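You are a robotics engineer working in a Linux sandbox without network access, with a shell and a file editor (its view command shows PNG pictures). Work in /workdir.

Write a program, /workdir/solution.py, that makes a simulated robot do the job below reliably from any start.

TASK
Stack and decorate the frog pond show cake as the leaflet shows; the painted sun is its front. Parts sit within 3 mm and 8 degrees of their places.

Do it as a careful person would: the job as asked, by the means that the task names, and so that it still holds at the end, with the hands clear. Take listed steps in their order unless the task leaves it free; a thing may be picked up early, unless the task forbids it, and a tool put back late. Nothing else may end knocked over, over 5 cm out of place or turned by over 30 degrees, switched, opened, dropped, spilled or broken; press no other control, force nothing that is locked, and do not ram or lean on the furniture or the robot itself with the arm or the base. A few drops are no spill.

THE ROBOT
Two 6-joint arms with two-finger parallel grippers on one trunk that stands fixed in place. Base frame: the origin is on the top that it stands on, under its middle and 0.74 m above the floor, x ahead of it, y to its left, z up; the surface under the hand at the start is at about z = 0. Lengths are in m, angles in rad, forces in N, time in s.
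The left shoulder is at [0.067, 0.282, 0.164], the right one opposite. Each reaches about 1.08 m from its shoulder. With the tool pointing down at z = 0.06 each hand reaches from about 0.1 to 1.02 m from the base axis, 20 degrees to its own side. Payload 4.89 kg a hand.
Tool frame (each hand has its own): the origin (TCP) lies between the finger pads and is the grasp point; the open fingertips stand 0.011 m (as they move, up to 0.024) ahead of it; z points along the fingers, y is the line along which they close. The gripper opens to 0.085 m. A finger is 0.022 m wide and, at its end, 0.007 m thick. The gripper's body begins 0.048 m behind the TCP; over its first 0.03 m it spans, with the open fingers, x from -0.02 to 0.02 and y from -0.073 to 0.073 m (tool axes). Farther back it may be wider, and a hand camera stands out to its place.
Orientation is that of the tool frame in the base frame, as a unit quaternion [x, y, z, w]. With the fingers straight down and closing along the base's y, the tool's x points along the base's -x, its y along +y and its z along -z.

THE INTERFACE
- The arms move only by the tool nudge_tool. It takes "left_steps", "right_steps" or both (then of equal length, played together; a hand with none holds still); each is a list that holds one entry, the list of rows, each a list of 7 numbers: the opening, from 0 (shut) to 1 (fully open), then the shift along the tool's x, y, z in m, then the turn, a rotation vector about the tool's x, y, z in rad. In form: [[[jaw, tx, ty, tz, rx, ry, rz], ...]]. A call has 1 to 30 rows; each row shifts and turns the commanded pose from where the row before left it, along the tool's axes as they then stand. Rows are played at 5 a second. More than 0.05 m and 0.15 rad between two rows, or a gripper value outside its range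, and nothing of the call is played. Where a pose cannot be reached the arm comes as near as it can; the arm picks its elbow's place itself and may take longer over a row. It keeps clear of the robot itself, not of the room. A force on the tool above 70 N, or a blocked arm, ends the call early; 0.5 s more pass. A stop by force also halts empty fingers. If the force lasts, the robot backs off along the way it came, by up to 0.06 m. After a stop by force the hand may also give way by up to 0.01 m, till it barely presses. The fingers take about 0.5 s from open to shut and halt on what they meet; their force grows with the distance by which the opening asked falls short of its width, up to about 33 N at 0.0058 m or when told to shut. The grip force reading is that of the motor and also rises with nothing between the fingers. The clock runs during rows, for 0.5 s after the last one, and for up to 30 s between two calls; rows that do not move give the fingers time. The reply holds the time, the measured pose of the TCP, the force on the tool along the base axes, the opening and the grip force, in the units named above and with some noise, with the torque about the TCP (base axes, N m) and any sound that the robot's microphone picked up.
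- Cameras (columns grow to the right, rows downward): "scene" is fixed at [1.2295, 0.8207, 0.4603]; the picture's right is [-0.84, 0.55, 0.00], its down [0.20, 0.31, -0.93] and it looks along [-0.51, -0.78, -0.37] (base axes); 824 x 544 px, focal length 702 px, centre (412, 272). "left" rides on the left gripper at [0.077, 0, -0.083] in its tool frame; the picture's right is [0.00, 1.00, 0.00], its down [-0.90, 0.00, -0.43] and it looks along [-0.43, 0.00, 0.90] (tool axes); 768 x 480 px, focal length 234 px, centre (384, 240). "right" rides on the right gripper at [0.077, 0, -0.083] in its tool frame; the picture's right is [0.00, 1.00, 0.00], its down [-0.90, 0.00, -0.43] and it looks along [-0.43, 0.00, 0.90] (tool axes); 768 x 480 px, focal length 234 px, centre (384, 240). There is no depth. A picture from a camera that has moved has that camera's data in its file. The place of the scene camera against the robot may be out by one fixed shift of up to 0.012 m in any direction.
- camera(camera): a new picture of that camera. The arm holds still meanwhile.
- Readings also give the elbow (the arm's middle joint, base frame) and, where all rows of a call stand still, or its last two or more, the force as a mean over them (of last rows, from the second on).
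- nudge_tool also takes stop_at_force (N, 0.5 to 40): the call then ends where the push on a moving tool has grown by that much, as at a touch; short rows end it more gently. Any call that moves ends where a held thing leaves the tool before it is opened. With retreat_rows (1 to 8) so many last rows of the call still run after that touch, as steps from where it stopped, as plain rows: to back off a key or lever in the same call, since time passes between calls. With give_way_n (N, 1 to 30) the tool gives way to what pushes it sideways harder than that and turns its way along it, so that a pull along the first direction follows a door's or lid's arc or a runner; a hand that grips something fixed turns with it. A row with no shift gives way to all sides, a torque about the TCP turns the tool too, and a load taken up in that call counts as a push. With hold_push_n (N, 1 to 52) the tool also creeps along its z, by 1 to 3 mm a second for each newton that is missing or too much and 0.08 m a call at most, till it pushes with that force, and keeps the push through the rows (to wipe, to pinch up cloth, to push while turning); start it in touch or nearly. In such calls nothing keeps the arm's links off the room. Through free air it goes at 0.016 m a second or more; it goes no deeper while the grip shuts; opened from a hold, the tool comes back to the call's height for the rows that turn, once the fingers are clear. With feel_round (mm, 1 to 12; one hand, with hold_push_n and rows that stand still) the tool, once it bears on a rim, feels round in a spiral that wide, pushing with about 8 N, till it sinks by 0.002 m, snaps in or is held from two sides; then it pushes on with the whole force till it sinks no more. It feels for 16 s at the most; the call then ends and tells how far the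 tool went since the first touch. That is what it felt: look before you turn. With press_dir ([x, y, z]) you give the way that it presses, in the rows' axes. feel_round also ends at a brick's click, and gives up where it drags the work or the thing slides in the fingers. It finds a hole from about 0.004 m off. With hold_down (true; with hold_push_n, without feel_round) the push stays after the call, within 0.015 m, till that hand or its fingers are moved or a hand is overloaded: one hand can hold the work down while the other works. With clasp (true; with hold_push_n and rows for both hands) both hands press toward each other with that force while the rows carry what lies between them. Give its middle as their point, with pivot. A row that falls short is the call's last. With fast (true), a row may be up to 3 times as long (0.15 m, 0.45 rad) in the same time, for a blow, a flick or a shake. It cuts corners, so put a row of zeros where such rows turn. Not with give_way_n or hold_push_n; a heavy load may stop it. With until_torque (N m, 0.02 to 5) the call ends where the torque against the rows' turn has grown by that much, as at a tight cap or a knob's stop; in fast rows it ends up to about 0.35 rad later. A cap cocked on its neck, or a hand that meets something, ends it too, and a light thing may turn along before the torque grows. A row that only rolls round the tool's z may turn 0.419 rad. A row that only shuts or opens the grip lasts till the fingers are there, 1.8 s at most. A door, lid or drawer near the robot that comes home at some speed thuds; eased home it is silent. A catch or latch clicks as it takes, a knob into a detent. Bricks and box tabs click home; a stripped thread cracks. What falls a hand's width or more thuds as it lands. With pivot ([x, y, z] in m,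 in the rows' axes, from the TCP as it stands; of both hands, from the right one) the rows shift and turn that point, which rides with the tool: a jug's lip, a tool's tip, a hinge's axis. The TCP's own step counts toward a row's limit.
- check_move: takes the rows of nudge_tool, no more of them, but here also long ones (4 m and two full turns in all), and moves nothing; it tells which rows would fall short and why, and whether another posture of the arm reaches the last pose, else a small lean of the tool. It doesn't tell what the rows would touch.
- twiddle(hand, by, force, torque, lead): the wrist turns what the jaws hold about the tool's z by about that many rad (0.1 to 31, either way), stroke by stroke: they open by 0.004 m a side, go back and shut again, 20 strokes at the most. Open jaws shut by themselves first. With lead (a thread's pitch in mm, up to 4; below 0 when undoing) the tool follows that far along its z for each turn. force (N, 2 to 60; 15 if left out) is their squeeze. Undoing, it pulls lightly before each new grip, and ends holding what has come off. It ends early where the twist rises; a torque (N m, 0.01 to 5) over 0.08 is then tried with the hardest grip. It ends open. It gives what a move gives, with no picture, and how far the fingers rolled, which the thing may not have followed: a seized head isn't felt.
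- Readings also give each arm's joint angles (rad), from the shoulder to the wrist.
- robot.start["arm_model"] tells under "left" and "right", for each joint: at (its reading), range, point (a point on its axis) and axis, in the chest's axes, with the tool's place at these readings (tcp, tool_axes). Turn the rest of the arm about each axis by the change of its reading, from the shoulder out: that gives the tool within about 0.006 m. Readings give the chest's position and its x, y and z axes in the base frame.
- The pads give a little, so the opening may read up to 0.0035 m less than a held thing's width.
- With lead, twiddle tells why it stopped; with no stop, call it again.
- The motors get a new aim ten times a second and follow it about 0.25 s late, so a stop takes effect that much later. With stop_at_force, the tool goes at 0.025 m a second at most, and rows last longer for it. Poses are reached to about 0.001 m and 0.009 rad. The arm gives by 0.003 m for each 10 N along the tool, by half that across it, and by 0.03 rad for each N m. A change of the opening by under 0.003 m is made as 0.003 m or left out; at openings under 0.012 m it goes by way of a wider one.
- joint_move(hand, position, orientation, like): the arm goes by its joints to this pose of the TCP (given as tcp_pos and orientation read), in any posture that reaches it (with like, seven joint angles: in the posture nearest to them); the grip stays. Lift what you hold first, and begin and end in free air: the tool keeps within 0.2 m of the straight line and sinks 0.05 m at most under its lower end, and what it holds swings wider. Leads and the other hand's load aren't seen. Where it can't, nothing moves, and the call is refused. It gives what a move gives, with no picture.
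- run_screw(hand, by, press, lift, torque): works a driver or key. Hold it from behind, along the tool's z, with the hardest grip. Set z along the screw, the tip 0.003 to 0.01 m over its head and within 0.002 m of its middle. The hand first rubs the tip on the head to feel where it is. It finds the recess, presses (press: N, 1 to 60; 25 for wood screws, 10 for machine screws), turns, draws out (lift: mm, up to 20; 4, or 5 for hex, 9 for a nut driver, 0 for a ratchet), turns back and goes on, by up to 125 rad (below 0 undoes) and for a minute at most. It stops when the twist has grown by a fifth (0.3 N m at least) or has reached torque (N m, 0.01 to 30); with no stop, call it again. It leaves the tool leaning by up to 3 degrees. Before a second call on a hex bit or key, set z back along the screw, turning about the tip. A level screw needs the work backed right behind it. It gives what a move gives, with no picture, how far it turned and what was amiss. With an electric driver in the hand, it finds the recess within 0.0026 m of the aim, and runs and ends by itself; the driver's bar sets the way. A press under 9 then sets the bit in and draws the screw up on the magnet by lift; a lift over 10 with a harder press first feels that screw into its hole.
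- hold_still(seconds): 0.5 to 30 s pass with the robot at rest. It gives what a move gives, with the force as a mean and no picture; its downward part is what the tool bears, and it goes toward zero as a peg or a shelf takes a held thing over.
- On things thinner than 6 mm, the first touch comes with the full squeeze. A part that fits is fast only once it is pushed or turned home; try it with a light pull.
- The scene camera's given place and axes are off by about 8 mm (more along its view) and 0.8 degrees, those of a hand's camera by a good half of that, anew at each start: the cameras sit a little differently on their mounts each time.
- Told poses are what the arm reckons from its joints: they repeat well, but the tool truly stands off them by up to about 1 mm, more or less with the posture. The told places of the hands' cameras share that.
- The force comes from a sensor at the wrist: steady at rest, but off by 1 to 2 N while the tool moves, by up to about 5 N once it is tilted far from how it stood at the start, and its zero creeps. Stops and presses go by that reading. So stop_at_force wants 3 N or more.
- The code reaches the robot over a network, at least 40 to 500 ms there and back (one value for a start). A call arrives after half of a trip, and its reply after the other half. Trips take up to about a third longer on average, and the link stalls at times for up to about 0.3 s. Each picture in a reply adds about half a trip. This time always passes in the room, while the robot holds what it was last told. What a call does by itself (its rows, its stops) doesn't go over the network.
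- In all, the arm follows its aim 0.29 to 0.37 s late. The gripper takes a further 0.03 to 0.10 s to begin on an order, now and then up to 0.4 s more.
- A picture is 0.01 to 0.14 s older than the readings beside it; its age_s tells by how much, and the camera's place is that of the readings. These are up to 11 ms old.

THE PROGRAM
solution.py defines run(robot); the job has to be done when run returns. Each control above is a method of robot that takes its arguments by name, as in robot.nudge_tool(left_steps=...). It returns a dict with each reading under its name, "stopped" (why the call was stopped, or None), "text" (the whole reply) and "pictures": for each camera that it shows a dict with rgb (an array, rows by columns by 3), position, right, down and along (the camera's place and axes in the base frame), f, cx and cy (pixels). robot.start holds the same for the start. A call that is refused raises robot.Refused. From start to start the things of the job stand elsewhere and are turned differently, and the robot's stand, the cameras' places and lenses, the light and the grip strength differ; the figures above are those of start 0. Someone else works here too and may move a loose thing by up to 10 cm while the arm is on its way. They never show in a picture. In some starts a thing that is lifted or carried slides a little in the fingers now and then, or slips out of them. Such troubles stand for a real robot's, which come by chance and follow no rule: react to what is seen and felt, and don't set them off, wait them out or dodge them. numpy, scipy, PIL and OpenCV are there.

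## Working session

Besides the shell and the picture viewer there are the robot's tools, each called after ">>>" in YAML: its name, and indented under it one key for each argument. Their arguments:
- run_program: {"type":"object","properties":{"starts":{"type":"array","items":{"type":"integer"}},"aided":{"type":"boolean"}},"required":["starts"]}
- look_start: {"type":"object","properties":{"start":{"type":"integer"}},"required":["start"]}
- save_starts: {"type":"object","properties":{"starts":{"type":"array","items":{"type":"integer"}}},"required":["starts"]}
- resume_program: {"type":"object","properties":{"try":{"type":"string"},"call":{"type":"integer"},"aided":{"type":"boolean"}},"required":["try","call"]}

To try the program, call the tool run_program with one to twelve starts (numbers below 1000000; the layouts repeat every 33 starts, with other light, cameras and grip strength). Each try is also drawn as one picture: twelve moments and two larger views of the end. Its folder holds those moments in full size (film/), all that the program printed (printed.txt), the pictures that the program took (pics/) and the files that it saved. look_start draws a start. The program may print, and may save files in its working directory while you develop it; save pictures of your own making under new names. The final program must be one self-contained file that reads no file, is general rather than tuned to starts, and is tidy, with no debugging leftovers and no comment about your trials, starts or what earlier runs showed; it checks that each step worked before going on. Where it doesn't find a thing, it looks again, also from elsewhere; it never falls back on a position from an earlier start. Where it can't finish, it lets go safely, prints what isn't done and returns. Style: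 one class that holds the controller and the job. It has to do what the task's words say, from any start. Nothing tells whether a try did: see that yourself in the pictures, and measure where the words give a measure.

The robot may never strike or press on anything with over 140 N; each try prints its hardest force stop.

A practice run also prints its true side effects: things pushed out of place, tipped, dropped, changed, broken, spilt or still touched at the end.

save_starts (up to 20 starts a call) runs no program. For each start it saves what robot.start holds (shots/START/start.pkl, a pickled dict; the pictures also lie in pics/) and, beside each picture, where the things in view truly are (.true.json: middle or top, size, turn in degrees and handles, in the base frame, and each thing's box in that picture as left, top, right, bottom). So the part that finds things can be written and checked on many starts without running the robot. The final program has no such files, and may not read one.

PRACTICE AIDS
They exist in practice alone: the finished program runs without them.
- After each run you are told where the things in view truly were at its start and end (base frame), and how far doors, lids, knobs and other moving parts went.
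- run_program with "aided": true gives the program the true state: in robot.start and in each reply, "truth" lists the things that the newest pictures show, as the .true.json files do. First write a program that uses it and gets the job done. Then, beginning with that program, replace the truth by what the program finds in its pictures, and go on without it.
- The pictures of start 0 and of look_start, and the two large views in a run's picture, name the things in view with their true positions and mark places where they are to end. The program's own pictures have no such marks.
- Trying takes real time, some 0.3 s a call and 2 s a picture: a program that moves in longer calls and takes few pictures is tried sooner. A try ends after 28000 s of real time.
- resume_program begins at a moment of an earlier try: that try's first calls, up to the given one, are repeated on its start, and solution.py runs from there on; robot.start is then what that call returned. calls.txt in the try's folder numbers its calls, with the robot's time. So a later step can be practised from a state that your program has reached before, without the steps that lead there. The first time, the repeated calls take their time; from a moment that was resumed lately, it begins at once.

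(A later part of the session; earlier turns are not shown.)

View /workdir/v/a.png

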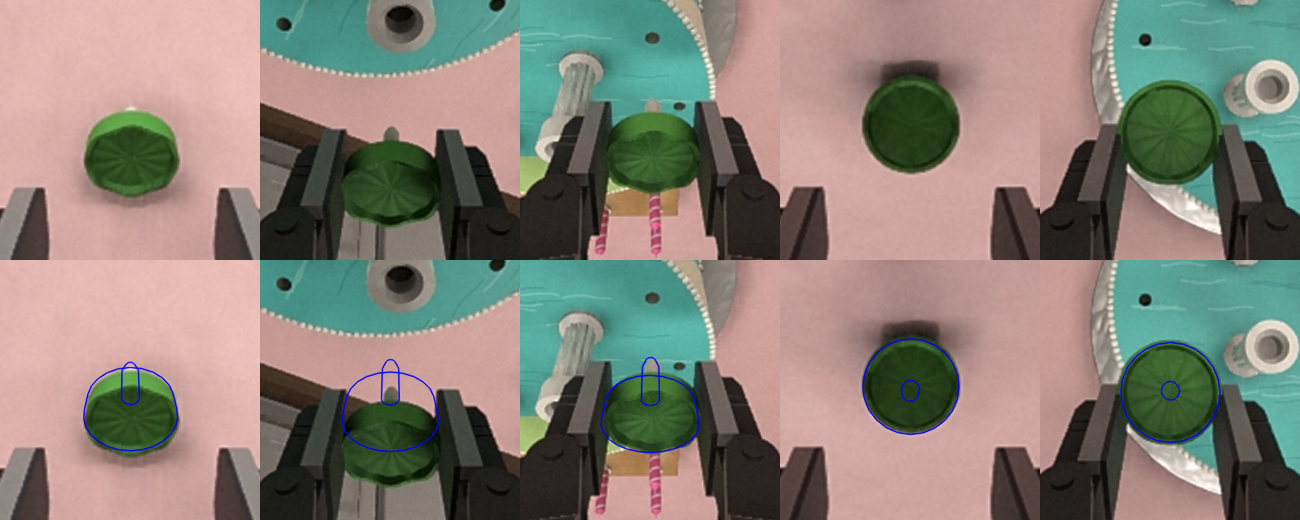

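```bash
cd /workdir/dev; wc -l src/*.py; cat src/80_job.py
```

```text
    23 src/00_head.py
   157 src/10_geom.py
   157 src/20_robot.py
   256 src/30_models.py
   267 src/40_vision.py
   201 src/50_parts.py
   274 src/60_motion.py
   199 src/70_survey.py
   125 src/75_watch.py
   561 src/80_job.py
  2220 total
    # ------------------------------------------------------------ planning a grip

    def pick_cost(self, hand, handle, tool, solids):
        """The cost of closing the hand on a handle in a pose, and the opening to come with."""
        for price, gap in enumerate(PICK_GAPS if tool[2, 2] < -0.28 else ()):
            cost = self.crowding(hand, [tool, backed(tool, 0.02), backed(tool, HOVER)],
                                 self.hand_balls(handle.width + gap), solids)
            if cost < np.inf:
                cost += 0.3 * self.crowding(hand, [tool, shifted(tool, Z * LIFT)], self.hand_balls(handle.width), solids)
                across = max(0, HANDS[hand] * (self.cake.frame[1, 3] - tool[1, 3]) - 0.08)
                cost += 0.05 * np.linalg.norm(turn_of(self.tool(hand)[:3, :3].T @ tool[:3, :3]))
                return cost + 3 * price + 15 * across + 4 * abs(tool[2, 1]), handle.width + gap
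        return np.inf, OPEN

    def place_cost(self, hand, site, seat, in_hand, solids, spare=0.0):
        """The cost of putting a held part into a seat, and how far short of home it is let go."""
        home, balls = seat @ inverse(in_hand), self.hand_balls(site.handle.width + RELEASE_GAP)
        above = shifted(home, Z * (site.depth + HOVER + 6 * spare))
        if home[2, 2] < -0.28 and joints_for(hand, above) is not None:
            pegged = bool(site.depth and site.kind.bore)
            for short in (standoff(site.kind, in_hand), site.depth / 2) if pegged else (0,):
                tool = shifted(home, Z * short)
                cost = self.crowding(hand, [tool, backed(tool, 0.02), backed(tool, HOVER), above],
                                     balls, solids, spare - 0.5 * MM)
                if cost < np.inf:
                    return site.price + cost + 100 * short, short
        return np.inf, 0

    def plan(self, hand, part, sites, limit=np.inf):
        """The cheapest grip that takes a part to one of some sites at less than a limit, or None."""
        part_kind, handle, solids, seats = part.kind, sites[0].handle, packed(self.bodies(part)), seats_of(sites)
        fingers, hull = self.hand_balls(handle.width + PICK_GAPS[1]), packed(hull_of(part_kind, np.eye(4)))
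        best, least_place, place_costs = None, 0.0, []
        for effort, *grip in FINE_GRIPS if self.fine else handle.grips:
            if effort + least_place >= limit:
                break
            straight, places = grip_on(handle, *grip), {}
            if (sites[0].depth and standoff(part_kind, straight) > part_kind.peg / 2
                    or clearances(balls_at(inverse(straight), fingers), hull, 0.01).min() < MM):
                continue
            for spin in grip_spins(part, self.fine):
                tool = part.frame @ inverse(spun(straight, spin))
                in_hand = straight if part_kind.round and part_kind.bore else spun(straight, spin)
                cost, opening = self.pick_cost(hand, handle, tool, solids)
                for site, seat in seats if effort + cost + least_place < limit else ():
                    key = ((seat @ inverse(in_hand)).round(3) + 0.0).tobytes()
                    if key not in places:
                        places[key] = self.place_cost(hand, site, seat, in_hand, solids, 1.2 * MM)[0]
                    if effort + cost + places[key] < limit:
                        limit = effort + cost + places[key]
                        best = Record(cost=limit, tool=tool, opening=opening, in_hand=in_hand, hand=hand, part=part,
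                                      sites=sites, widths=handle.width + np.array((-4, 1.6)) * MM,
                                      again=lambda: self.plan(hand, part, sites))
                if places and in_hand is straight and min(places.values()) == np.inf:
                    break
            place_costs += places.values()
            least_place = max(min(place_costs) - 0.8, 0) if best else 0
        return best

    def board_sites(self, part_kind):
        """The free holes in the boards that fit a kind of part."""
        sites = [site_for(part_kind, board, hole, board.holes)
                 for board in self.boards for hole in board.holes if hole[3] == part_kind.bore]
        bodies = [body for part in self.loose() for body in hull_of(part.kind, part.frame)]
        return [site for site in sites
                if all(distance_to(body, carry(site.base.frame @ site.seat, Z * (site.depth + 0.008))) > 0.025
                       for body in bodies)]

    def roomy_spots(self, part):
        """Some points over the table with much room round them, near a part."""
        points = self.cake.frame[:3, 3] * (1, 0, 0) + [
            (x, y, 0.02) for x in np.arange(-0.21, 0.19, 0.03) for y in np.arange(-0.48, 0.61, 0.03)]
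        points = points[points[:, 0] > 0.48]
        edge = (self.table.half - np.abs(carry(inverse(self.table.frame), points)[:, :2])).min(1)
        room = np.min([edge - 0.05] + [distance_to(body, points) for body in self.bodies(part)
                                       if body.frame[2, 3] > -0.04], axis=0)
        for _ in range(5):
            best = np.argmax(np.minimum(room, 0.09) - 0.03 * np.linalg.norm(points - part.frame[:3, 3], axis=1))
            if room[best] > part.kind.radius + 0.01:
                yield points[best]
            room[np.linalg.norm(points - points[best], axis=1) < 0.1] = -1

    def retake_cost(self, part_kind, seat, solids):
        """The cost of taking a part from a seat with the hand leaning toward its head."""
        lean = max(angle_between(Z, seat[:3, 2]) - np.pi / 4, 0)
        grips = [spun(grip_on(part_kind.handle, way * lean, 0, 1), spin) for way in (-1, 1) for spin in (0, np.pi)]
        return min(self.pick_cost(hand, part_kind.handle, shifted(seat, Z * 0.02) @ inverse(grip), solids)[0]
                   for hand in HANDS for grip in grips)

    def table_sites(self, part, tilt, handle):
        """Places on the table, easy to take a part from, where it may be laid at a tilt or else as it lies."""
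        part_kind, solids = part.kind, packed(self.bodies(part))
        rotation = part.frame[:3, :3] if tilt is None else turn(Y * np.radians(tilt))
        spins = (0,) if tilt is None else (0, np.pi) if part_kind.round else SPINS
        seats = [pose(spot, turn(Z * yaw) @ rotation) @ pose(-part_kind.middle)
                 for spot in self.roomy_spots(part) for yaw in SPINS[::2]]
        seats = [shifted(seat, Z * (LAY_HEIGHT - carry(seat, part_kind.balls[:, :3])[:, 2].min())) for seat in seats]
        costs = [self.retake_cost(part_kind, seat, solids) for seat in seats]
        return [Record(kind=part_kind, base=Record(frame=np.eye(4)), seat=seats[index], marks=(), depth=0,
                       handle=handle, price=costs[index], spins=spins)
                for index in np.argsort(costs) if costs[index] < 4]

    def targets(self, part, sites):
        """Where a part may be taken, each with a price: to its sites, or to a rest where it can be gripped anew."""
        part_kind = part.kind
        yield 0, lambda: sites
        yield 22 if upright(part.frame) else 2.5, lambda: self.board_sites(part_kind)
        if not part_kind.bore:
            yield 30, lambda: self.table_sites(part, 0, part_kind.handle)
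        elif part.frame[2, 2] > -0.9:
            yield 30 if upright(part.frame) else 10, lambda: self.table_sites(part, part_kind.lying[0], part_kind.handle)
            if not upright(part.frame):
                yield 18, lambda: self.table_sites(part, part_kind.lying[0], PEG_HANDLE)
        else:
            yield 3, lambda: self.table_sites(part, 75, PEG_HANDLE)
            yield 5, lambda: self.table_sites(part, 85, PEG_HANDLE)
            yield 14, lambda: self.table_sites(part, 180, PEG_HANDLE)

    def choose(self, sites):
        """The plan for the next part; those that have fallen over come first, while there is room on the cake."""
        parts = sorted((part for part in self.loose() if part.kind is sites[0].kind), key=lambda part: part.frame[1, 3])
        for standing in (False, True):
            best = None
            options = [(*target, part) for part in parts if upright(part.frame) == standing
                       for target in self.targets(part, sites)]
            for price, find_sites, part in sorted(options, key=lambda option: option[0]):
                if best and best.cost < max(price + 1, GOOD_PLAN):
                    break
                targets = find_sites()
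                for hand in self.hands_for(part.frame[:3, 3]):
                    if targets and not (best and best.cost < price + GOOD_PLAN):
                        plan = self.plan(hand, part, targets, best.cost - price if best else np.inf)
                        if plan:
                            best, plan.cost = plan, plan.cost + price
            if best:
                return best
        return None

    # ------------------------------------------------------------ when there is no grip

    def unblock(self, sites):
        """A plan where there was none: by a closer look, finer grips, more room for the arm, or a plain grab."""
        part_kind = sites[0].kind
        for part in self.loose():
            if part.kind is part_kind:
                point = carry(part.frame, part_kind.middle)
                views = [view for yaws in ((0.9, 0.4, 0), (-0.9, -0.4, 1.6))
                         for view in self.look_at(self.hands_for(point)[0], point, yaws=yaws, distance=0.17)]
                if views and not self.refit(part, views):
                    self.forget(part)
                    raise Setback(f"the {part_kind.name} is not where it was")
        plan = self.last_resort(sites)
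        if plan is None and self.move_leaflet(sites):
            plan = self.last_resort(sites)
        if plan is None:
            raise Setback(f"no {part_kind.name} can be found and gripped")
        return plan

    def last_resort(self, sites):
        """A plan by plain grips, by finely graded ones or else by a grab; or None."""
        for self.fine in (False, True):
            plan = self.choose(sites)
            if plan:
                return plan
        plans = [self.plan_grab(hand, part) for part in self.loose() if part.kind is sites[0].kind for hand in HANDS]
        return min(filter(None, plans), key=lambda plan: plan.cost, default=None)

    def plan_grab(self, hand, part):
        """The cheapest grab that just moves a part into the open, or None."""
        solids, handle = packed(self.bodies(part)), Record(width=0.06)
        spots = [site for site in self.table_sites(part, None, handle)
                 if np.linalg.norm((site.seat - part.frame)[:2, 3]) > 0.06]
        grabs = [(*self.pick_cost(hand, Record(width=width), tool, solids), tool, width)
                 for tool, width in grabs_at(part, self.ground_of(part))]
        for cost, opening, tool, handle.width in sorted(grabs, key=lambda grab: grab[0] + 100 * grab[3]):
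            in_hand = inverse(tool) @ part.frame
            if cost < np.inf and any(self.place_cost(hand, *option, in_hand, solids, 1.2 * MM)[0] < np.inf
                                     for option in seats_of(spots)):
                return Record(cost=cost, tool=tool, opening=opening, in_hand=in_hand, hand=hand, part=part,
                              sites=spots, widths=(0.002, OPEN), again=lambda: self.plan_grab(hand, part))
        return None

    def move_leaflet(self, sites):
        """Push the leaflet aside, well within what counts as its place, if an arm then reaches a part."""
        leaflet, foot = self.leaflet, self.leaflet.frame
        things = self.bodies()[len(self.barriers()) + 1:]
        for hand, (forward, inward) in product(HANDS, ((0.028, 0.028), (0.058, 0.025), (0.02, 0.02))):
            way = foot[:3, :3] @ (forward, -HANDS[hand] * inward, 0)
            goal = pushed(foot, HANDS[hand], way)
            edge = carry(goal, np.linspace(-Y, Y, 60) * LEAFLET_SIZE[0] / 2 + Z * 0.005)
            if (np.linalg.norm((goal - leaflet.home)[:2, 3]) < 0.04
                    and min(distance_to(body, edge).min() for body in things) > 0.012):
                start = self.beside_leaflet(hand, way)
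                leaflet.frame = goal
                helps = start is not None and self.last_resort(sites)
                leaflet.frame = foot
                if helps:
                    self.push_leaflet(hand, start, way)
                    return True
        return False

    def beside_leaflet(self, hand, way):
        """A pose with the shut fingers just short of the leaflet's side edge, low down, fit for a push; or None."""
        foot, side, balls = self.leaflet.frame, HANDS[hand], self.hand_balls(0)
        edge = sheet_of(foot) @ pose((0, side * LEAFLET_SIZE[0] / 2, 0.055))
        before, sheet = packed(self.bodies()), packed(self.barriers()[2:3])
        self.leaflet.frame = pushed(foot, side, way + 0.008 * unit(way))
        after, self.leaflet.frame = packed(self.bodies()), foot
        options = []
        for back, lean, spin in product((0, 0.2, 0.4, 0.6, 0.8), (0.3, 0.5, 0.7, 0.9), SPINS):
            rotation = foot[:3, :3] @ turn(Y * back) @ turn(-X * side * lean) @ pointing_down(spin)
            touching = backed(pose(edge[:3, 3], rotation), tip_reach(0) - 0.015)
            slant = np.arccos(abs(unit(np.cross(edge[:3, 2], rotation[:, 2])) @ unit(way)))
            for short in np.arange(0.014, 0.034, 0.002) if slant < 0.55 else ():
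                start = shifted(touching, -short * unit(way))
                if clearances(balls_at(start, balls), sheet, 0.02).min() > 0.006:
                    cost = max(self.crowding(hand, [start, backed(start, 0.03), backed(start, 0.06)], balls, before, 0.004),
                               self.crowding(hand, [shifted(start, way)], balls, after, 0.004))
                    options.append((cost + 3 * slant + 100 * short, start))
                    break
        return next((start for cost, start in sorted(options, key=lambda option: option[0])[:5]
                     if cost < np.inf and self.way_to(hand, backed(start, 0.06))), None)

    def push_leaflet(self, hand, start, way):
        """Push the leaflet from a pose beside it, and see where it has gone."""
        leaflet, run_up = self.leaflet, 0.008 * unit(way)
        self.set_opening(hand, 0.002)
        self.travel(hand, backed(start, 0.06))
        self.move(hand, line(self.tool(hand), start, 0.012), stop_at_force=8)
        self.play(hand, line(start, shifted(start, run_up + way), 0.005), stop_at_force=15)
        leaflet.frame = pushed(leaflet.frame, HANDS[hand], ((self.tool(hand) - start)[:3, 3] - run_up) * (1, 1, 0))
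        clear = shifted(self.tool(hand), -1.5 * run_up)
< truncated lines 245-278 >
...)
        self.held[hand] = part
        self.set_opening(hand, 0)
        if not plan.widths[0] < self.gap(hand) < plan.widths[1]:
            self.release(hand, plan.opening)
            self.forget(part)
            raise Setback(f"what the hand closed on is not as wide as a {name}")
        self.shift(hand, Z * LIFT, still=0)
        if not self.holds(hand):
            raise Setback(f"the {name} was missed")
        return plan

    def holds(self, hand):
        return self.gap(hand) > 0.0015

    def check_grip(self, hand, view, floor=-1.0):
        """Fit the held part's place in the hand to a view; returns how far its tip has moved aside."""
        part, tool = self.held[hand], self.tool(hand)
        part_kind, before = part.kind, tool @ part.in_hand
        windows = self.windows(part, [view], before)
        if likeness(windows, part_kind, before, floor)[1] < 0.2:
            return 0.0
        across, pivot = tool[:3, 1], carry(before, Z * part_kind.handle.height)
        ahead, yaw = unit(np.cross(across, Z)), [(Z, 0.2)] * (not part_kind.round)
        sliding = freedom([(across, 0.0008), (Z, 0.005)], [(ahead, 0.01)] + yaw)
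        turning = freedom([(ahead, 0.004), (across, 0.002), (Z, 0.006)], [(across, 0.2), (ahead, 0.03)] + yaw)

        def fitted(start, ways, handicap):
            frame = fit_part(windows, part_kind, start, ways, floor, pivot=pivot)
            return likeness(windows, part_kind, frame, floor)[0] - handicap, frame

        fits = [fitted(shifted(tool @ part.as_picked, -Z * slide), sliding, 3 * slide) for slide in (0, 0.008)]
        if np.abs(part.in_hand - part.as_picked).max() > 0.03:
            fits.append(fitted(before, sliding, 0.04))
        fits.append(fitted(max(fits, key=lambda fit: fit[0])[1], turning, 0.15))
        if max(fit[0] for fit in fits) < part_kind.sure:
            fits += [fitted(pose(pivot, turn(across * angle)) @ pose(-pivot) @ before, turning, 0.18)
                     for angle in (-0.9, -0.6, -0.3, 0.3, 0.6, 0.9)]
        part.score, frame = max(fits, key=lambda fit: fit[0])
        if part.score < 0.8 * part_kind.likeness:
            raise Setback(f"the {part_kind.name} does not show in the hand")
        part.in_hand = inverse(tool) @ frame
        return np.linalg.norm((frame - before)[:2, 3])

    # ------------------------------------------------------------ placing

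    def best_seat(self, hand, sites):
        """The site and the frame on its base that suit the present grip best."""
        part, solids, here = self.held[hand], packed(self.bodies()), self.tool(hand)

        def cost(option):
            tool = option[1] @ inverse(part.in_hand)
            return (self.place_cost(hand, *option, part.in_hand, solids)[0] + 2 * np.linalg.norm((tool - here)[:2, 3])
                    + 0.2 * np.linalg.norm(turn_of(here[:3, :3].T @ tool[:3, :3])))

        for site, seat in sorted(seats_of(sites), key=cost)[:8]:
            if cost((site, seat)) < np.inf and self.way_to(hand, hover_pose(site, seat, part.in_hand)):
                return site, inverse(site.base.frame) @ seat
        raise Setback(f"the {part.kind.name} can not be placed with this grip")

    def aim(self, site, view):
        """Correct the frame of a site's base by the holes that a view shows; False if it shows none."""
        frame, found = fit_holes([view], site.base.frame, site.marks, leeway=(0.004, 0.004, 0.0002, 0.003))
        if found and site.base is self.cake:
            self.move_cake(frame)
        elif found:
            site.base.frame = frame
        return bool(found) or not site.marks

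    def aim_from_aside(self, hand, site):
        """Aim with the camera over the site, where the held part does not hide it."""
        for yaws in ((0, 0.5, -0.5), (1.4, -1.4)):
            views = self.look_at(hand, carry(site.base.frame, site.seat[:3, 3] + Z * site.depth), yaws=yaws, distance=0.25)
            self.check_supports(hand, views)
            if any(self.aim(site, view) for view in views):
                return
        raise Setback(f"the place for the {site.kind.name} does not show")

    def put(self, hand, sites):
        """Take the held part to one of some sites, seat it and let go."""
        part, aimed = self.held[hand], False
        if part.kind is MIDDLE_TIER and sites[0].marks:
            self.aim_from_aside(hand, sites[0])
            aimed = True
        for _ in range(6):
            site, seat = self.best_seat(hand, sites)
            self.travel(hand, hover_pose(site, site.base.frame @ seat, part.in_hand))
            view = self.look(hand)
            if not self.holds(hand):
                raise Setback(f"the {part.kind.name} has slipped out")
            if self.cake_strayed(view):
                self.find_cake_again(hand, view)
                continue
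            slid = self.check_grip(hand, view) if site.depth else 0
            if not (aimed or self.aim(site, view)):
                self.aim_from_aside(hand, site)
                aimed = True
            elif slid < 0.003:
                break
        else:
            raise Setback(f"the {part.kind.name} can not be lined up")
        seat = site.base.frame @ seat
        if not site.depth:
            return self.set_down(hand, shifted(seat, -Z * LAY_HEIGHT) @ inverse(part.in_hand))
        cost, short = self.place_cost(hand, site, seat, part.in_hand, packed(self.bodies()), -0.5 * MM)
        if cost == np.inf:
            raise Setback(f"the {part.kind.name} can not be placed with this grip")
        self.insert(hand, seat @ inverse(part.in_hand), site.depth, short)
        part.frame = seat
        self.release(hand)
        self.confirm(hand, part, site)

    def lower(self, hand, height, free):
        """Lower the tool gently to a height, giving way to a hole's mouth; True if it bears on something."""
        for _ in range(4):
            here = self.tool(hand)
            stopped = self.play(hand, line(here, shifted(here, Z * (height - here[2, 3])), 0.002), still=3, stop_at_force=6)
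            if not self.holds(hand):
                raise Setback("the part has slipped out")
            push = self.force(hand) - free
            aside = np.linalg.norm(push[:2])
            if stopped or push[2] < 1.8 or aside < max(0.45 * push[2], 1) or self.tool(hand)[2, 3] < height + 0.0005:
                break
            self.shift(hand, push * (1, 1, 0) * 0.6 * MM / aside)
        return bool(stopped) or push[2] >= 1.8

    def insert(self, hand, home, depth, short):
        """Lower the held part home, or to `short` of it, feeling round for the hole if it does not go in."""
        floor, mouth = home[2, 3], home[2, 3] + depth
        for peck, shift in enumerate(PECKS):
            self.settle(hand, shifted(home, shift + Z * (depth + 0.004)), stop_at_force=7)
            if peck == 0:
                self.move(hand, [], still=3)
                free = self.force(hand)
            if not self.lower(hand, mouth - 0.003, free):
                bears = self.lower(hand, floor + short if short > MM else floor - 0.0015, free)
                if not bears and short <= MM and not self.lower(hand, floor - 0.004, free):
                    raise Setback("nothing bears the part")
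                if self.tool(hand)[2, 3] < floor + 0.6 * depth:
                    return self.check_entry(hand, home, depth) if peck else None
            if peck == 0 and self.tool(hand)[2, 3] > mouth + 0.0025:
                raise Setback("the part bears too early")
            self.shift(hand, Z * (mouth + 0.006 - self.tool(hand)[2, 3]), still=0)
        raise Setback("the hole was not found")

    def check_entry(self, hand, home, depth):
        """Make sure that the held part went in rather than gave way in the fingers."""
        part = self.held[hand]
        if self.check_grip(hand, self.look(hand), (home @ part.in_hand)[2, 3] + depth * bool(part.kind.bore)) > 0.004:
            raise Setback("the part has turned in the hand")

    def set_down(self, hand, goal):
        """Lower the held part till the hand is at a goal or bears on something, and let go."""
        self.settle(hand, shifted(goal, Z * 0.012), MM)
        self.play(hand, line(self.tool(hand), goal, 0.002), stop_at_force=4)
        self.held[hand].frame = self.tool(hand) @ self.held[hand].in_hand
        self.release(hand)

    def release(self, hand, opening=0.0):
        self.set_opening(hand, max(self.gap(hand) + RELEASE_GAP, opening))
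        self.held[hand] = None
        self.shift(hand, -HOVER * self.tool(hand)[:3, 2], 0.015)

    def confirm(self, hand, part, site):
        """Look at a part that has been let go; it is forgotten if it does not show in its site."""
        part_kind, seat = part.kind, part.frame
        floor = seat[2, 3] + site.depth * bool(part_kind.bore)
        ways = freedom([(X, 0.0004), (Y, 0.0004), (Z, 0.004)], [(Z, 0.2)] * (not part_kind.round))
        views = [self.watch(hand)]
        for yaws in ((0.9, -0.9, 0), (-1.4, 1.4), None):
            windows = self.windows(part, views)
            if windows:
                part.frame = fit_part(windows, part_kind, seat, ways, floor)
                part.score, judged = likeness(windows, part_kind, part.frame, floor)
                if part_kind.round and likeness(windows, part_kind, seat, floor)[0] > part.score - 0.08:
                    part.frame = seat
                if self.known(part) and judged > 0.3 and part.score > part_kind.likeness and (
                        yaws is None or site.base is not self.cake or sits_in(part, site)):
                    return
            if yaws:
                views += self.look_at(hand, carry(seat, part_kind.middle), yaws=yaws)
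        self.forget(part)

    # ------------------------------------------------------------ setbacks

    def recover(self):
        """Draw the hands out of whatever they were at, and note a part that has been lost."""
        for hand in HANDS:
            part, tool = self.held[hand], self.tool(hand)
            if part is None and tool[2, 3] > 0.3:
                continue
            away = shifted(tool, Z * LIFT) if part else backed(tool, HOVER)
            cramped = clearances(balls_at(tool, self.present_balls(hand)), packed(self.bodies()), 0.02).min() < 0.015
            self.play(hand, line(tool, away, 0.012) if cramped else [], still=4)
            if part and not self.holds(hand):
                self.held[hand], part.frame = None, tool @ part.in_hand
                self.forget(part)

    def deliver(self, hand, sites):
        """Put the held part into a site; failing that, into a board or back where it was."""
        part = self.held[hand]
        for targets in (sites, sites, sites, self.board_sites(part.kind)):
            if self.held[hand] and targets:
                try:
                    self.put(hand, targets)
                except Setback as setback:
                    print(f"setback: {setback}")
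                    self.shun(hand, self.tool(hand))
                    self.recover()
        self.put_back(hand)

    def put_back(self, hand):
        part = self.held[hand]
        if part:
            self.travel(hand, shifted(self.picked_at, Z * LIFT))
            self.set_down(hand, self.picked_at)
            self.forget(part)

    # ------------------------------------------------------------ the job

    def vacant(self, sites):
        """Those sites that still lack their part; parts that sit in theirs are noted as placed."""
        for site in sites:
            for part in self.loose():
                if part.kind is site.kind and sits_in(part, site):
                    part.placed = site.filled = True
        return [site for site in sites if not site.filled]

    def carry_out(self, plan):
        """Take a part where a plan says; a grip that does not get it onto the cake is shunned."""
        try:
            plan = self.pick(plan)
            self.deliver(plan.hand, plan.sites)
        finally:
            if not any(site.base is self.cake and sits_in(plan.part, site) for site in plan.sites):
                self.shun(plan.hand, plan.tool)

    def fill(self, sites):
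        """Put a part of the right kind into each of some sites."""
        for _ in range(8 + 3 * len(sites)):
            try:
                for hand in HANDS:
                    self.put_back(hand)
                if len(self.missing()) > self.unseen or not any(part.kind is sites[0].kind for part in self.loose()):
                    self.search_again()
                if self.vacant(sites):
                    self.fine = False
                    self.carry_out(self.choose(self.vacant(sites)) or self.unblock(self.vacant(sites)))
            except Setback as setback:
                print(f"setback: {setback}")
                self.recover()
            if not self.vacant(sites):
                return
        raise Setback(f"the {sites[0].kind.name} can not be placed")

    def steps(self):
        """The leaflet's steps, each as its sites and the holes by which the cake is known meanwhile."""
        def sites(part_kind, mouths, marks, spins=SPINS):
            return [site_for(part_kind, self.cake, mouth, marks, spins) for mouth in mouths]

        far_first = sorted(CANDLE_HOLES, key=lambda hole: -carry(self.cake.frame, hole[:3]) @ level(0.4))
        return [(sites(PILLAR, PILLAR_HOLES, CAKE_HOLES), CAKE_HOLES),
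                (sites(PAD, PAD_HOLES, CAKE_HOLES), CAKE_HOLES + PILLAR_TOPS),
                (sites(LILY, LILY_HOLES, CAKE_HOLES), CAKE_HOLES + PILLAR_TOPS),
                (sites(BULRUSH, BULRUSH_HOLES, CAKE_HOLES), CAKE_HOLES + PILLAR_TOPS),
                (sites(MIDDLE_TIER, [(0, 0, PILLAR_TOPS[0][2])], PILLAR_TOPS, SPINS[::6]), PILLAR_TOPS),
                (sites(SMALL_TIER, [DOWEL_TOP], CANDLE_HOLES), CANDLE_HOLES),
                (sites(FROG, [FROG_HOLE], [FROG_HOLE], [0]), CANDLE_HOLES + [FROG_HOLE]),
                *((sites(CANDLE, [hole], CANDLE_HOLES), CANDLE_HOLES) for hole in far_first)]

    def finish(self):
        """Empty both hands and take them out of the way."""
        for hand in HANDS:
            for action in (self.put_back, lambda hand: self.follow(hand, self.parking(hand))):
                try:
                    action(hand)
                except Setback as setback:
                    print(f"setback: {setback}")

    def build(self):
        """Do the whole job, and say what is left undone."""
        try:
            self.survey()
            for sites, self.marks in self.steps():
                self.fill(sites)
        except Setback as setback:
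            print(f"giving up: {setback}")
        self.finish()
        for part_kind, count in STOCK:
            placed = sum(part.placed and part.kind is part_kind for part in self.parts)
            if placed < count:
                print(f"not done: {count - placed} x {part_kind.name}")


def run(robot):
    CakeBuilder(robot).build()
```

```bash
cd /workdir/dev; sed -n 243,282p src/80_job.py; cat src/60_motion.py
```

```text
        """Look closely at a plan's part, take it and lift it; returns the plan as it was made anew on the way."""
        hand, part, name, views = plan.hand, plan.part, plan.part.kind.name, []
        goal = self.vantage(hand, carry(part.frame, part.kind.middle), yaws=(0.9, -0.9, 0), distance=0.17)
        self.opening[hand] = plan.opening
        for _ in range(5):
            if goal is not None:
                self.travel(hand, goal)
                views = views[-2:] + [self.watch(hand)]
                if not self.known(part) or not self.refit(part, views):
                    self.forget(part)
                    raise Setback(f"the {name} is not where it was")
                if len(self.missing()) > self.unseen:
                    raise Setback("a part has been moved")
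            plan = plan.again()
            if plan is None:
                raise Setback(f"there is no grip on the {name}")
            goal, self.opening[hand] = backed(plan.tool, HOVER), plan.opening
            if len(views) > 1 and len(line(self.tool(hand), goal, 0.012, 0.3)) <= 1:
                break
        self.travel(hand, goal)
        self.move(hand, line(goal, plan.tool, 0.012), stop_at_force=10)
        self.settle(hand, plan.tool, 0.5 * MM)
        self.picked_at = self.tool(hand)
        part.in_hand = part.as_picked = shifted(plan.in_hand, (inverse(self.picked_at) @ plan.tool)[:3, 3] * (1, 0, 1))
        self.held[hand] = part
        self.set_opening(hand, 0)
        if not plan.widths[0] < self.gap(hand) < plan.widths[1]:
            self.release(hand, plan.opening)
            self.forget(part)
            raise Setback(f"what the hand closed on is not as wide as a {name}")
        self.shift(hand, Z * LIFT, still=0)
        if not self.holds(hand):
            raise Setback(f"the {name} was missed")
        return plan

    def holds(self, hand):
        return self.gap(hand) > 0.0015

    def check_grip(self, hand, view, floor=-1.0):
        """Fit the held part's place in the hand to a view; returns how far its tip has moved aside."""
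# ---------------------------------------------------------------- the controller

GOOD_PLAN = 3.5


class Setback(Exception):
    """A step did not work out."""


class CakeBuilder:
    """Drives both arms through the leaflet's steps."""

    def __init__(self, robot):
        self.robot = robot
        self.reading = robot.start
        self.opening = {hand: OPEN for hand in HANDS}
        self.mount = {hand: np.eye(4) for hand in HANDS}
        self.offset = {hand: np.zeros(3) for hand in HANDS}
        self.held = {hand: None for hand in HANDS}
        self.cake = self.table = self.leaflet = None
        self.boards, self.parts = [], []
        self.mishaps = {hand: [] for hand in HANDS}
        self.marks = CAKE_HOLES
        self.last_seen = self.picked_at = None
        self.unseen = 0
        self.fine = False

    # ------------------------------------------------------------ readings

    def tool(self, hand):
        return pose(self.reading[hand + "_tcp_pos"] + self.offset[hand],
                    Rotation.from_quat(self.reading[hand + "_orientation"]).as_matrix())

    def gap(self, hand):
        return self.reading[hand + "_finger_gap"]

    def force(self, hand):
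        return np.array(self.reading.get(hand + "_mean force", self.reading[hand + "_force"]))

    def look(self, hand):
        """A new view from a hand's camera, with the gripper masked out."""
        view = view_of(self.robot.camera(camera=hand)["pictures"][hand])
        view.told = shifted(view.told, self.offset[hand])
        view.frame = view.told @ self.mount[hand]
        for block in gripper_blocks(self.gap(hand))[:9]:
            paint(view.free, project(view, carry(self.tool(hand), block_points(block, False))), 0)
        view.free = cv2.erode(view.free, np.ones((5, 5)))
        return view

    # ------------------------------------------------------------ the model of the table

    def barriers(self):
        """The wall at the table's right end, the laden side table at its near left corner, and the leaflet."""
        if self.leaflet is None:
            return []
        foot, width, height = self.leaflet.frame, LEAFLET_SIZE[0] / 2 + self.leaflet.doubt, LEAFLET_SIZE[1] / 2
        return [solid(self.table.frame @ pose((-self.table.half[0] - 0.1, 0, 0.5)), (0.1, 1.2, 1.0), ALL_COLOURS),
                solid(self.table.frame @ pose((*self.table.half + (0.16, 0.3), 0)), (0.3, 0.3, 0.125), ALL_COLOURS),
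                solid(sheet_of(foot) @ pose(Z * height), (0.004, width, height), ALL_COLOURS),
                solid(foot @ pose((-0.098, 0, 0)), (0.098, width, 0.004), ALL_COLOURS),
                solid(foot @ pose((-0.135, 0, 0.075)), (0.045, 0.135, 0.075), ALL_COLOURS)]

    def supports(self):
        """The table, the cake and the boards, each with the colours it may be mistaken for."""
        if self.leaflet is None:
            return []

        def slab(frame, half, top, thickness, colours=(), at=(0, 0)):
            return solid(frame @ pose((*at, top - thickness / 2)), (*half, thickness / 2), colours)

        cake = self.cake.frame
        bodies = [slab(self.table.frame, self.table.half - 0.014, 0, 0.1),
                  slab(cake, [DRUM_RADIUS], 0.01 - CAKE_TOP, 0.01, ("white", "teal")),
                  slab(cake, [CAKE_RADIUS + 0.002], -0.0004, CAKE_TOP, ALL_COLOURS),
                  slab(cake, [CAKE_RADIUS - 0.008], -0.0002, 0.02, ("teal",))]
        bodies += [slab(cake, [radius], 0, 0.02, ("green", "yellow", "teal"), (x, y)) for x, y, _, radius in BANK]
        for board in self.boards:
            bodies += [slab(board.frame, board.half, -0.0002, board.frame[2, 3], ("brown", "yellow")),
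                       slab(board.frame, np.subtract(board.half, 0.004), 0, 0.02, ("yellow",))]
        return bodies

    def bodies(self, *without):
        """All solids but those of the parts named and of the parts in hand."""
        left_out = [id(part) for part in (*without, *self.held.values())]
        return self.barriers() + self.supports() + [
            body for part in self.parts if id(part) not in left_out for body in hull_of(part.kind, part.frame)]

    def ground(self, point):
        """The height of the table, board, drum, cake or stacked tier under a point."""
        bodies = self.supports() + [body for part in self.parts if part.placed and not part.kind.bore
                                    for body in hull_of(part.kind, part.frame)]
        start = point + Z * 0.02
        return max(0.0, start[2] - min(entry(body, start, -Z[None], 0)[0] for body in bodies))

    def ground_of(self, part):
        return self.ground(carry(part.frame, Z * part.kind.seen_at))

    def hand_balls(self, opening, part_kind=None, in_hand=None):
        balls = gripper_balls(round(opening / MM))
        return np.vstack([balls, balls_at(in_hand, part_kind.balls)]) if part_kind else balls

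    def present_balls(self, hand):
        """The gripper as it is, with what it holds, in the tool's frame."""
        part = self.held[hand]
        return self.hand_balls(self.gap(hand), *((part.kind, part.in_hand) if part else ()))

    def crowding(self, hand, tools, balls, solids, least=0.7 * MM):
        """A cost for how near the hand and arm come to solids in some poses; infinite if too near."""
        cost = 0.0
        for tool in tools:
            joints = joints_for(hand, tool)
            if joints is None:
                return np.inf
            near_hand = (clearances(balls_at(tool, balls), solids, least + 0.011) - least) / 0.011
            if near_hand.min() < 0:
                return np.inf
            near_arm = (clearances(arm_at(hand, joints)[1], solids, 0.05) - 0.005) / 0.045
            if near_arm.min() < 0:
                return np.inf
            shunned = sum(3 * np.exp(-((joints - other) ** 2).sum() / 0.06) for other in self.mishaps[hand])
            cramped = sum(((1 - near) ** 2).sum() + 22 * max(0.14 - near.min(), 0) for near in (near_hand, near_arm))
            cost = max(cost, strain(hand, joints) + cramped + shunned)
        return cost

    def shun(self, hand, tool):
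        """Make postures like this one dearer from now on, since something went wrong in it."""
        joints = joints_for(hand, tool, slack=True)
        self.mishaps[hand] += [joints] if joints is not None else []

    # ------------------------------------------------------------ moving

    def play(self, hand, poses, still=2, **options):
        """Move the tool through poses, then stand for some rows; returns why it stopped, if it did."""
        poses = list(poses)
        while True:
            here, rows = self.tool(hand), []
            while poses and len(rows) < 30 - still:
                steps = line(here, poses[0]) or [here]
                change, here = inverse(here) @ steps[0], steps[0]
                rows.append([*change[:3, 3], *turn_of(change[:3, :3])])
                if len(steps) == 1:
                    poses.pop(0)
            rows += [[0] * 6] * (0 if poses else still)
            jaw = min(self.opening[hand] / OPEN, 1)
            try:
                self.reading = self.robot.nudge_tool(
                    **{hand + "_steps": [[[float(value) for value in (jaw, *row)] for row in rows]]}, **options)
            except self.robot.Refused as refusal:
                raise Setback(f"a move was refused: {refusal}") from refusal
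            if self.reading["stopped"] or not poses:
                return self.reading["stopped"]

    def move(self, hand, poses, **options):
        """Like play, where nothing is to be touched."""
        stopped = self.play(hand, poses, **options)
        if stopped:
            self.shun(hand, self.tool(hand))
            raise Setback(f"the {hand} hand was stopped: {stopped}")

    def shift(self, hand, way, step=0.012, **options):
        self.move(hand, line(self.tool(hand), shifted(self.tool(hand), way), step), **options)

    def settle(self, hand, goal, tolerance=0.25 * MM, **options):
        """Go straight to a pose near by, and take out what is left of the error."""
        for _ in range(3):
            error = inverse(self.tool(hand)) @ goal
            if np.linalg.norm(error[:3, 3]) < tolerance and np.linalg.norm(turn_of(error[:3, :3])) < 25 * tolerance:
                break
            self.move(hand, line(self.tool(hand), goal, 0.015), **options)

    def set_opening(self, hand, opening):
        self.opening[hand] = opening
        self.move(hand, [], still=4)

    def room_for(self, hand):
        """A function from an arm's posture to its tool's pose and the room round its hand and round its arm."""
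        other = OTHER[hand]
        solids = packed(self.bodies() + arm_solids(other, joints_for(other, self.tool(other), slack=True)))
        balls = self.present_balls(hand)

        def room(joints):
            tool, arm = arm_at(hand, joints)
            return tool, np.array([clearances(balls_at(tool, balls), solids, 0.03).min(),
                                   clearances(arm, solids, 0.03).min()])

        return room

    def route(self, hand, origin, goal):
        """The lowest clear way between two poses, as a list of poses; None if there is none."""
        start, end, room = joints_for(hand, origin, slack=True), joints_for(hand, goal), self.room_for(hand)
        if start is None or end is None:
            return None
        ends = [room(start), room(end)]
        short = np.linalg.norm((ends[0][0] - ends[1][0])[:2, 3]) < 0.1
        for wanted in (0.028, ARM_CLEARANCE):
            for height in (0.0, 0.1, 0.16, 0.21, 0.26, 0.32, 0.38, 0.45)[2 * (not short):]:
                way = []
                for joints in joint_path([start, raised(hand, start, height), raised(hand, end, height), end]):
                    tool, free = room(joints)
                    needed = np.min([np.full(2, wanted)] + [
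                        had + 0.15 * np.linalg.norm((tool - at)[:3, 3]) for at, had in ends], axis=0)
                    if (free < needed - MM).any() or not within_limits(joints, slack=True):
                        break
                    way.append(tool)
                else:
                    return thinned(ends[0][0], way[:-1] + [goal])
        return None

    def exits(self, hand, tool):
        """A pose, and some in more open air that a clear straight way joins to it."""
        yield tool
        room, back, start = self.room_for(hand), -tool[:3, 2], joints_for(hand, tool, slack=True)
        needed = np.minimum(room(start)[1] - MM, (0.004, ARM_CLEARANCE))
        for distance, forward in ((0.1, 0), (0.1, 0.35), (0.05, 0.1), (0.18, 0)):
            for way in (Z, back, back + Z, *(2 * Z + side for side in (X, -X, Y, -Y))):
                end = pose(tool[:3, 3] + unit(way) * distance, turn(forward * level(start[0] - np.pi / 2)) @ tool[:3, :3])
                postures = (joints_for(hand, step) for step in line(tool, end, 0.008))
                if all(joints is not None and (room(joints)[1] >= needed).all() for joints in postures):
                    yield end
                    break

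    def way_to(self, hand, goal):
        """Poses that lead clear to a goal, by stops in the open where there is no direct route; or None."""
        here = self.tool(hand)
        if joints_for(hand, goal) is None or joints_for(hand, here, slack=True) is None:
            return None
        for stops in ([out, *stop, into] for stop in ([], [self.parking(hand)])
                      for out in self.exits(hand, here) for into in self.exits(hand, goal)):
            legs = [self.route(hand, *leg) for leg in zip(stops, stops[1:])]
            if all(legs):
                return line(here, stops[0], 0.02) + sum(legs, []) + line(stops[-1], goal, 0.02)
        return None

    def follow(self, hand, goal):
        way = self.way_to(hand, goal)
        if way is None:
            raise Setback(f"the {hand} hand has no clear way")
        self.move(hand, way)
        if np.linalg.norm((self.tool(hand) - goal)[:3, 3]) > 0.01:
            raise Setback(f"the {hand} hand fell short")

    def travel(self, hand, goal):
        """Go to a pose by a clear way, with the other arm out of it."""
        other = OTHER[hand]
        if np.linalg.norm((self.tool(other) - self.parking(other))[:3, 3]) > 0.03:
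            self.follow(other, self.parking(other))
        self.follow(hand, goal)

    @staticmethod
    def parking(hand):
        return pose((0.4, 0.42, 0.42) if hand == "left" else (0.37, -0.28, 0.42), pointing_down(0))

    def vantage(self, hand, point, yaws=(0, 0.5, -0.5), tilt=np.zeros(3), distance=0.2):
        """A clear pose from which a hand's camera sees a point, or None."""
        balls, solids = self.present_balls(hand), packed(self.bodies())
        bearing = np.arctan2(point[1] - HANDS[hand] * 0.28, point[0])
        ray = SIGHT_PAST_LOAD if self.held[hand] else BEST_SIGHT
        for extra in (0, 0.04, 0.08, 0.14):
            for forward in (0, 0.25, 0.5):
                for yaw in yaws:
                    rotation = turn(tilt - forward * level(bearing + np.pi / 2)) @ pointing_down(bearing + yaw)
                    tool = pose(point - rotation @ (CAMERA_IN_TOOL + (distance + extra) * ray), rotation)
                    if tool[2, 3] > 0.125 and self.crowding(hand, [tool], balls, solids, 0.02) < 1.2:
                        return tool
        return None

    def look_at(self, hand, point, **options):
        """A list with a view of a point; empty if the hand can not get one."""
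        tool = self.vantage(hand, np.asarray(point, float), **options)
        if tool is None:
            return []
        self.travel(hand, tool)
        return [self.look(hand)]
```

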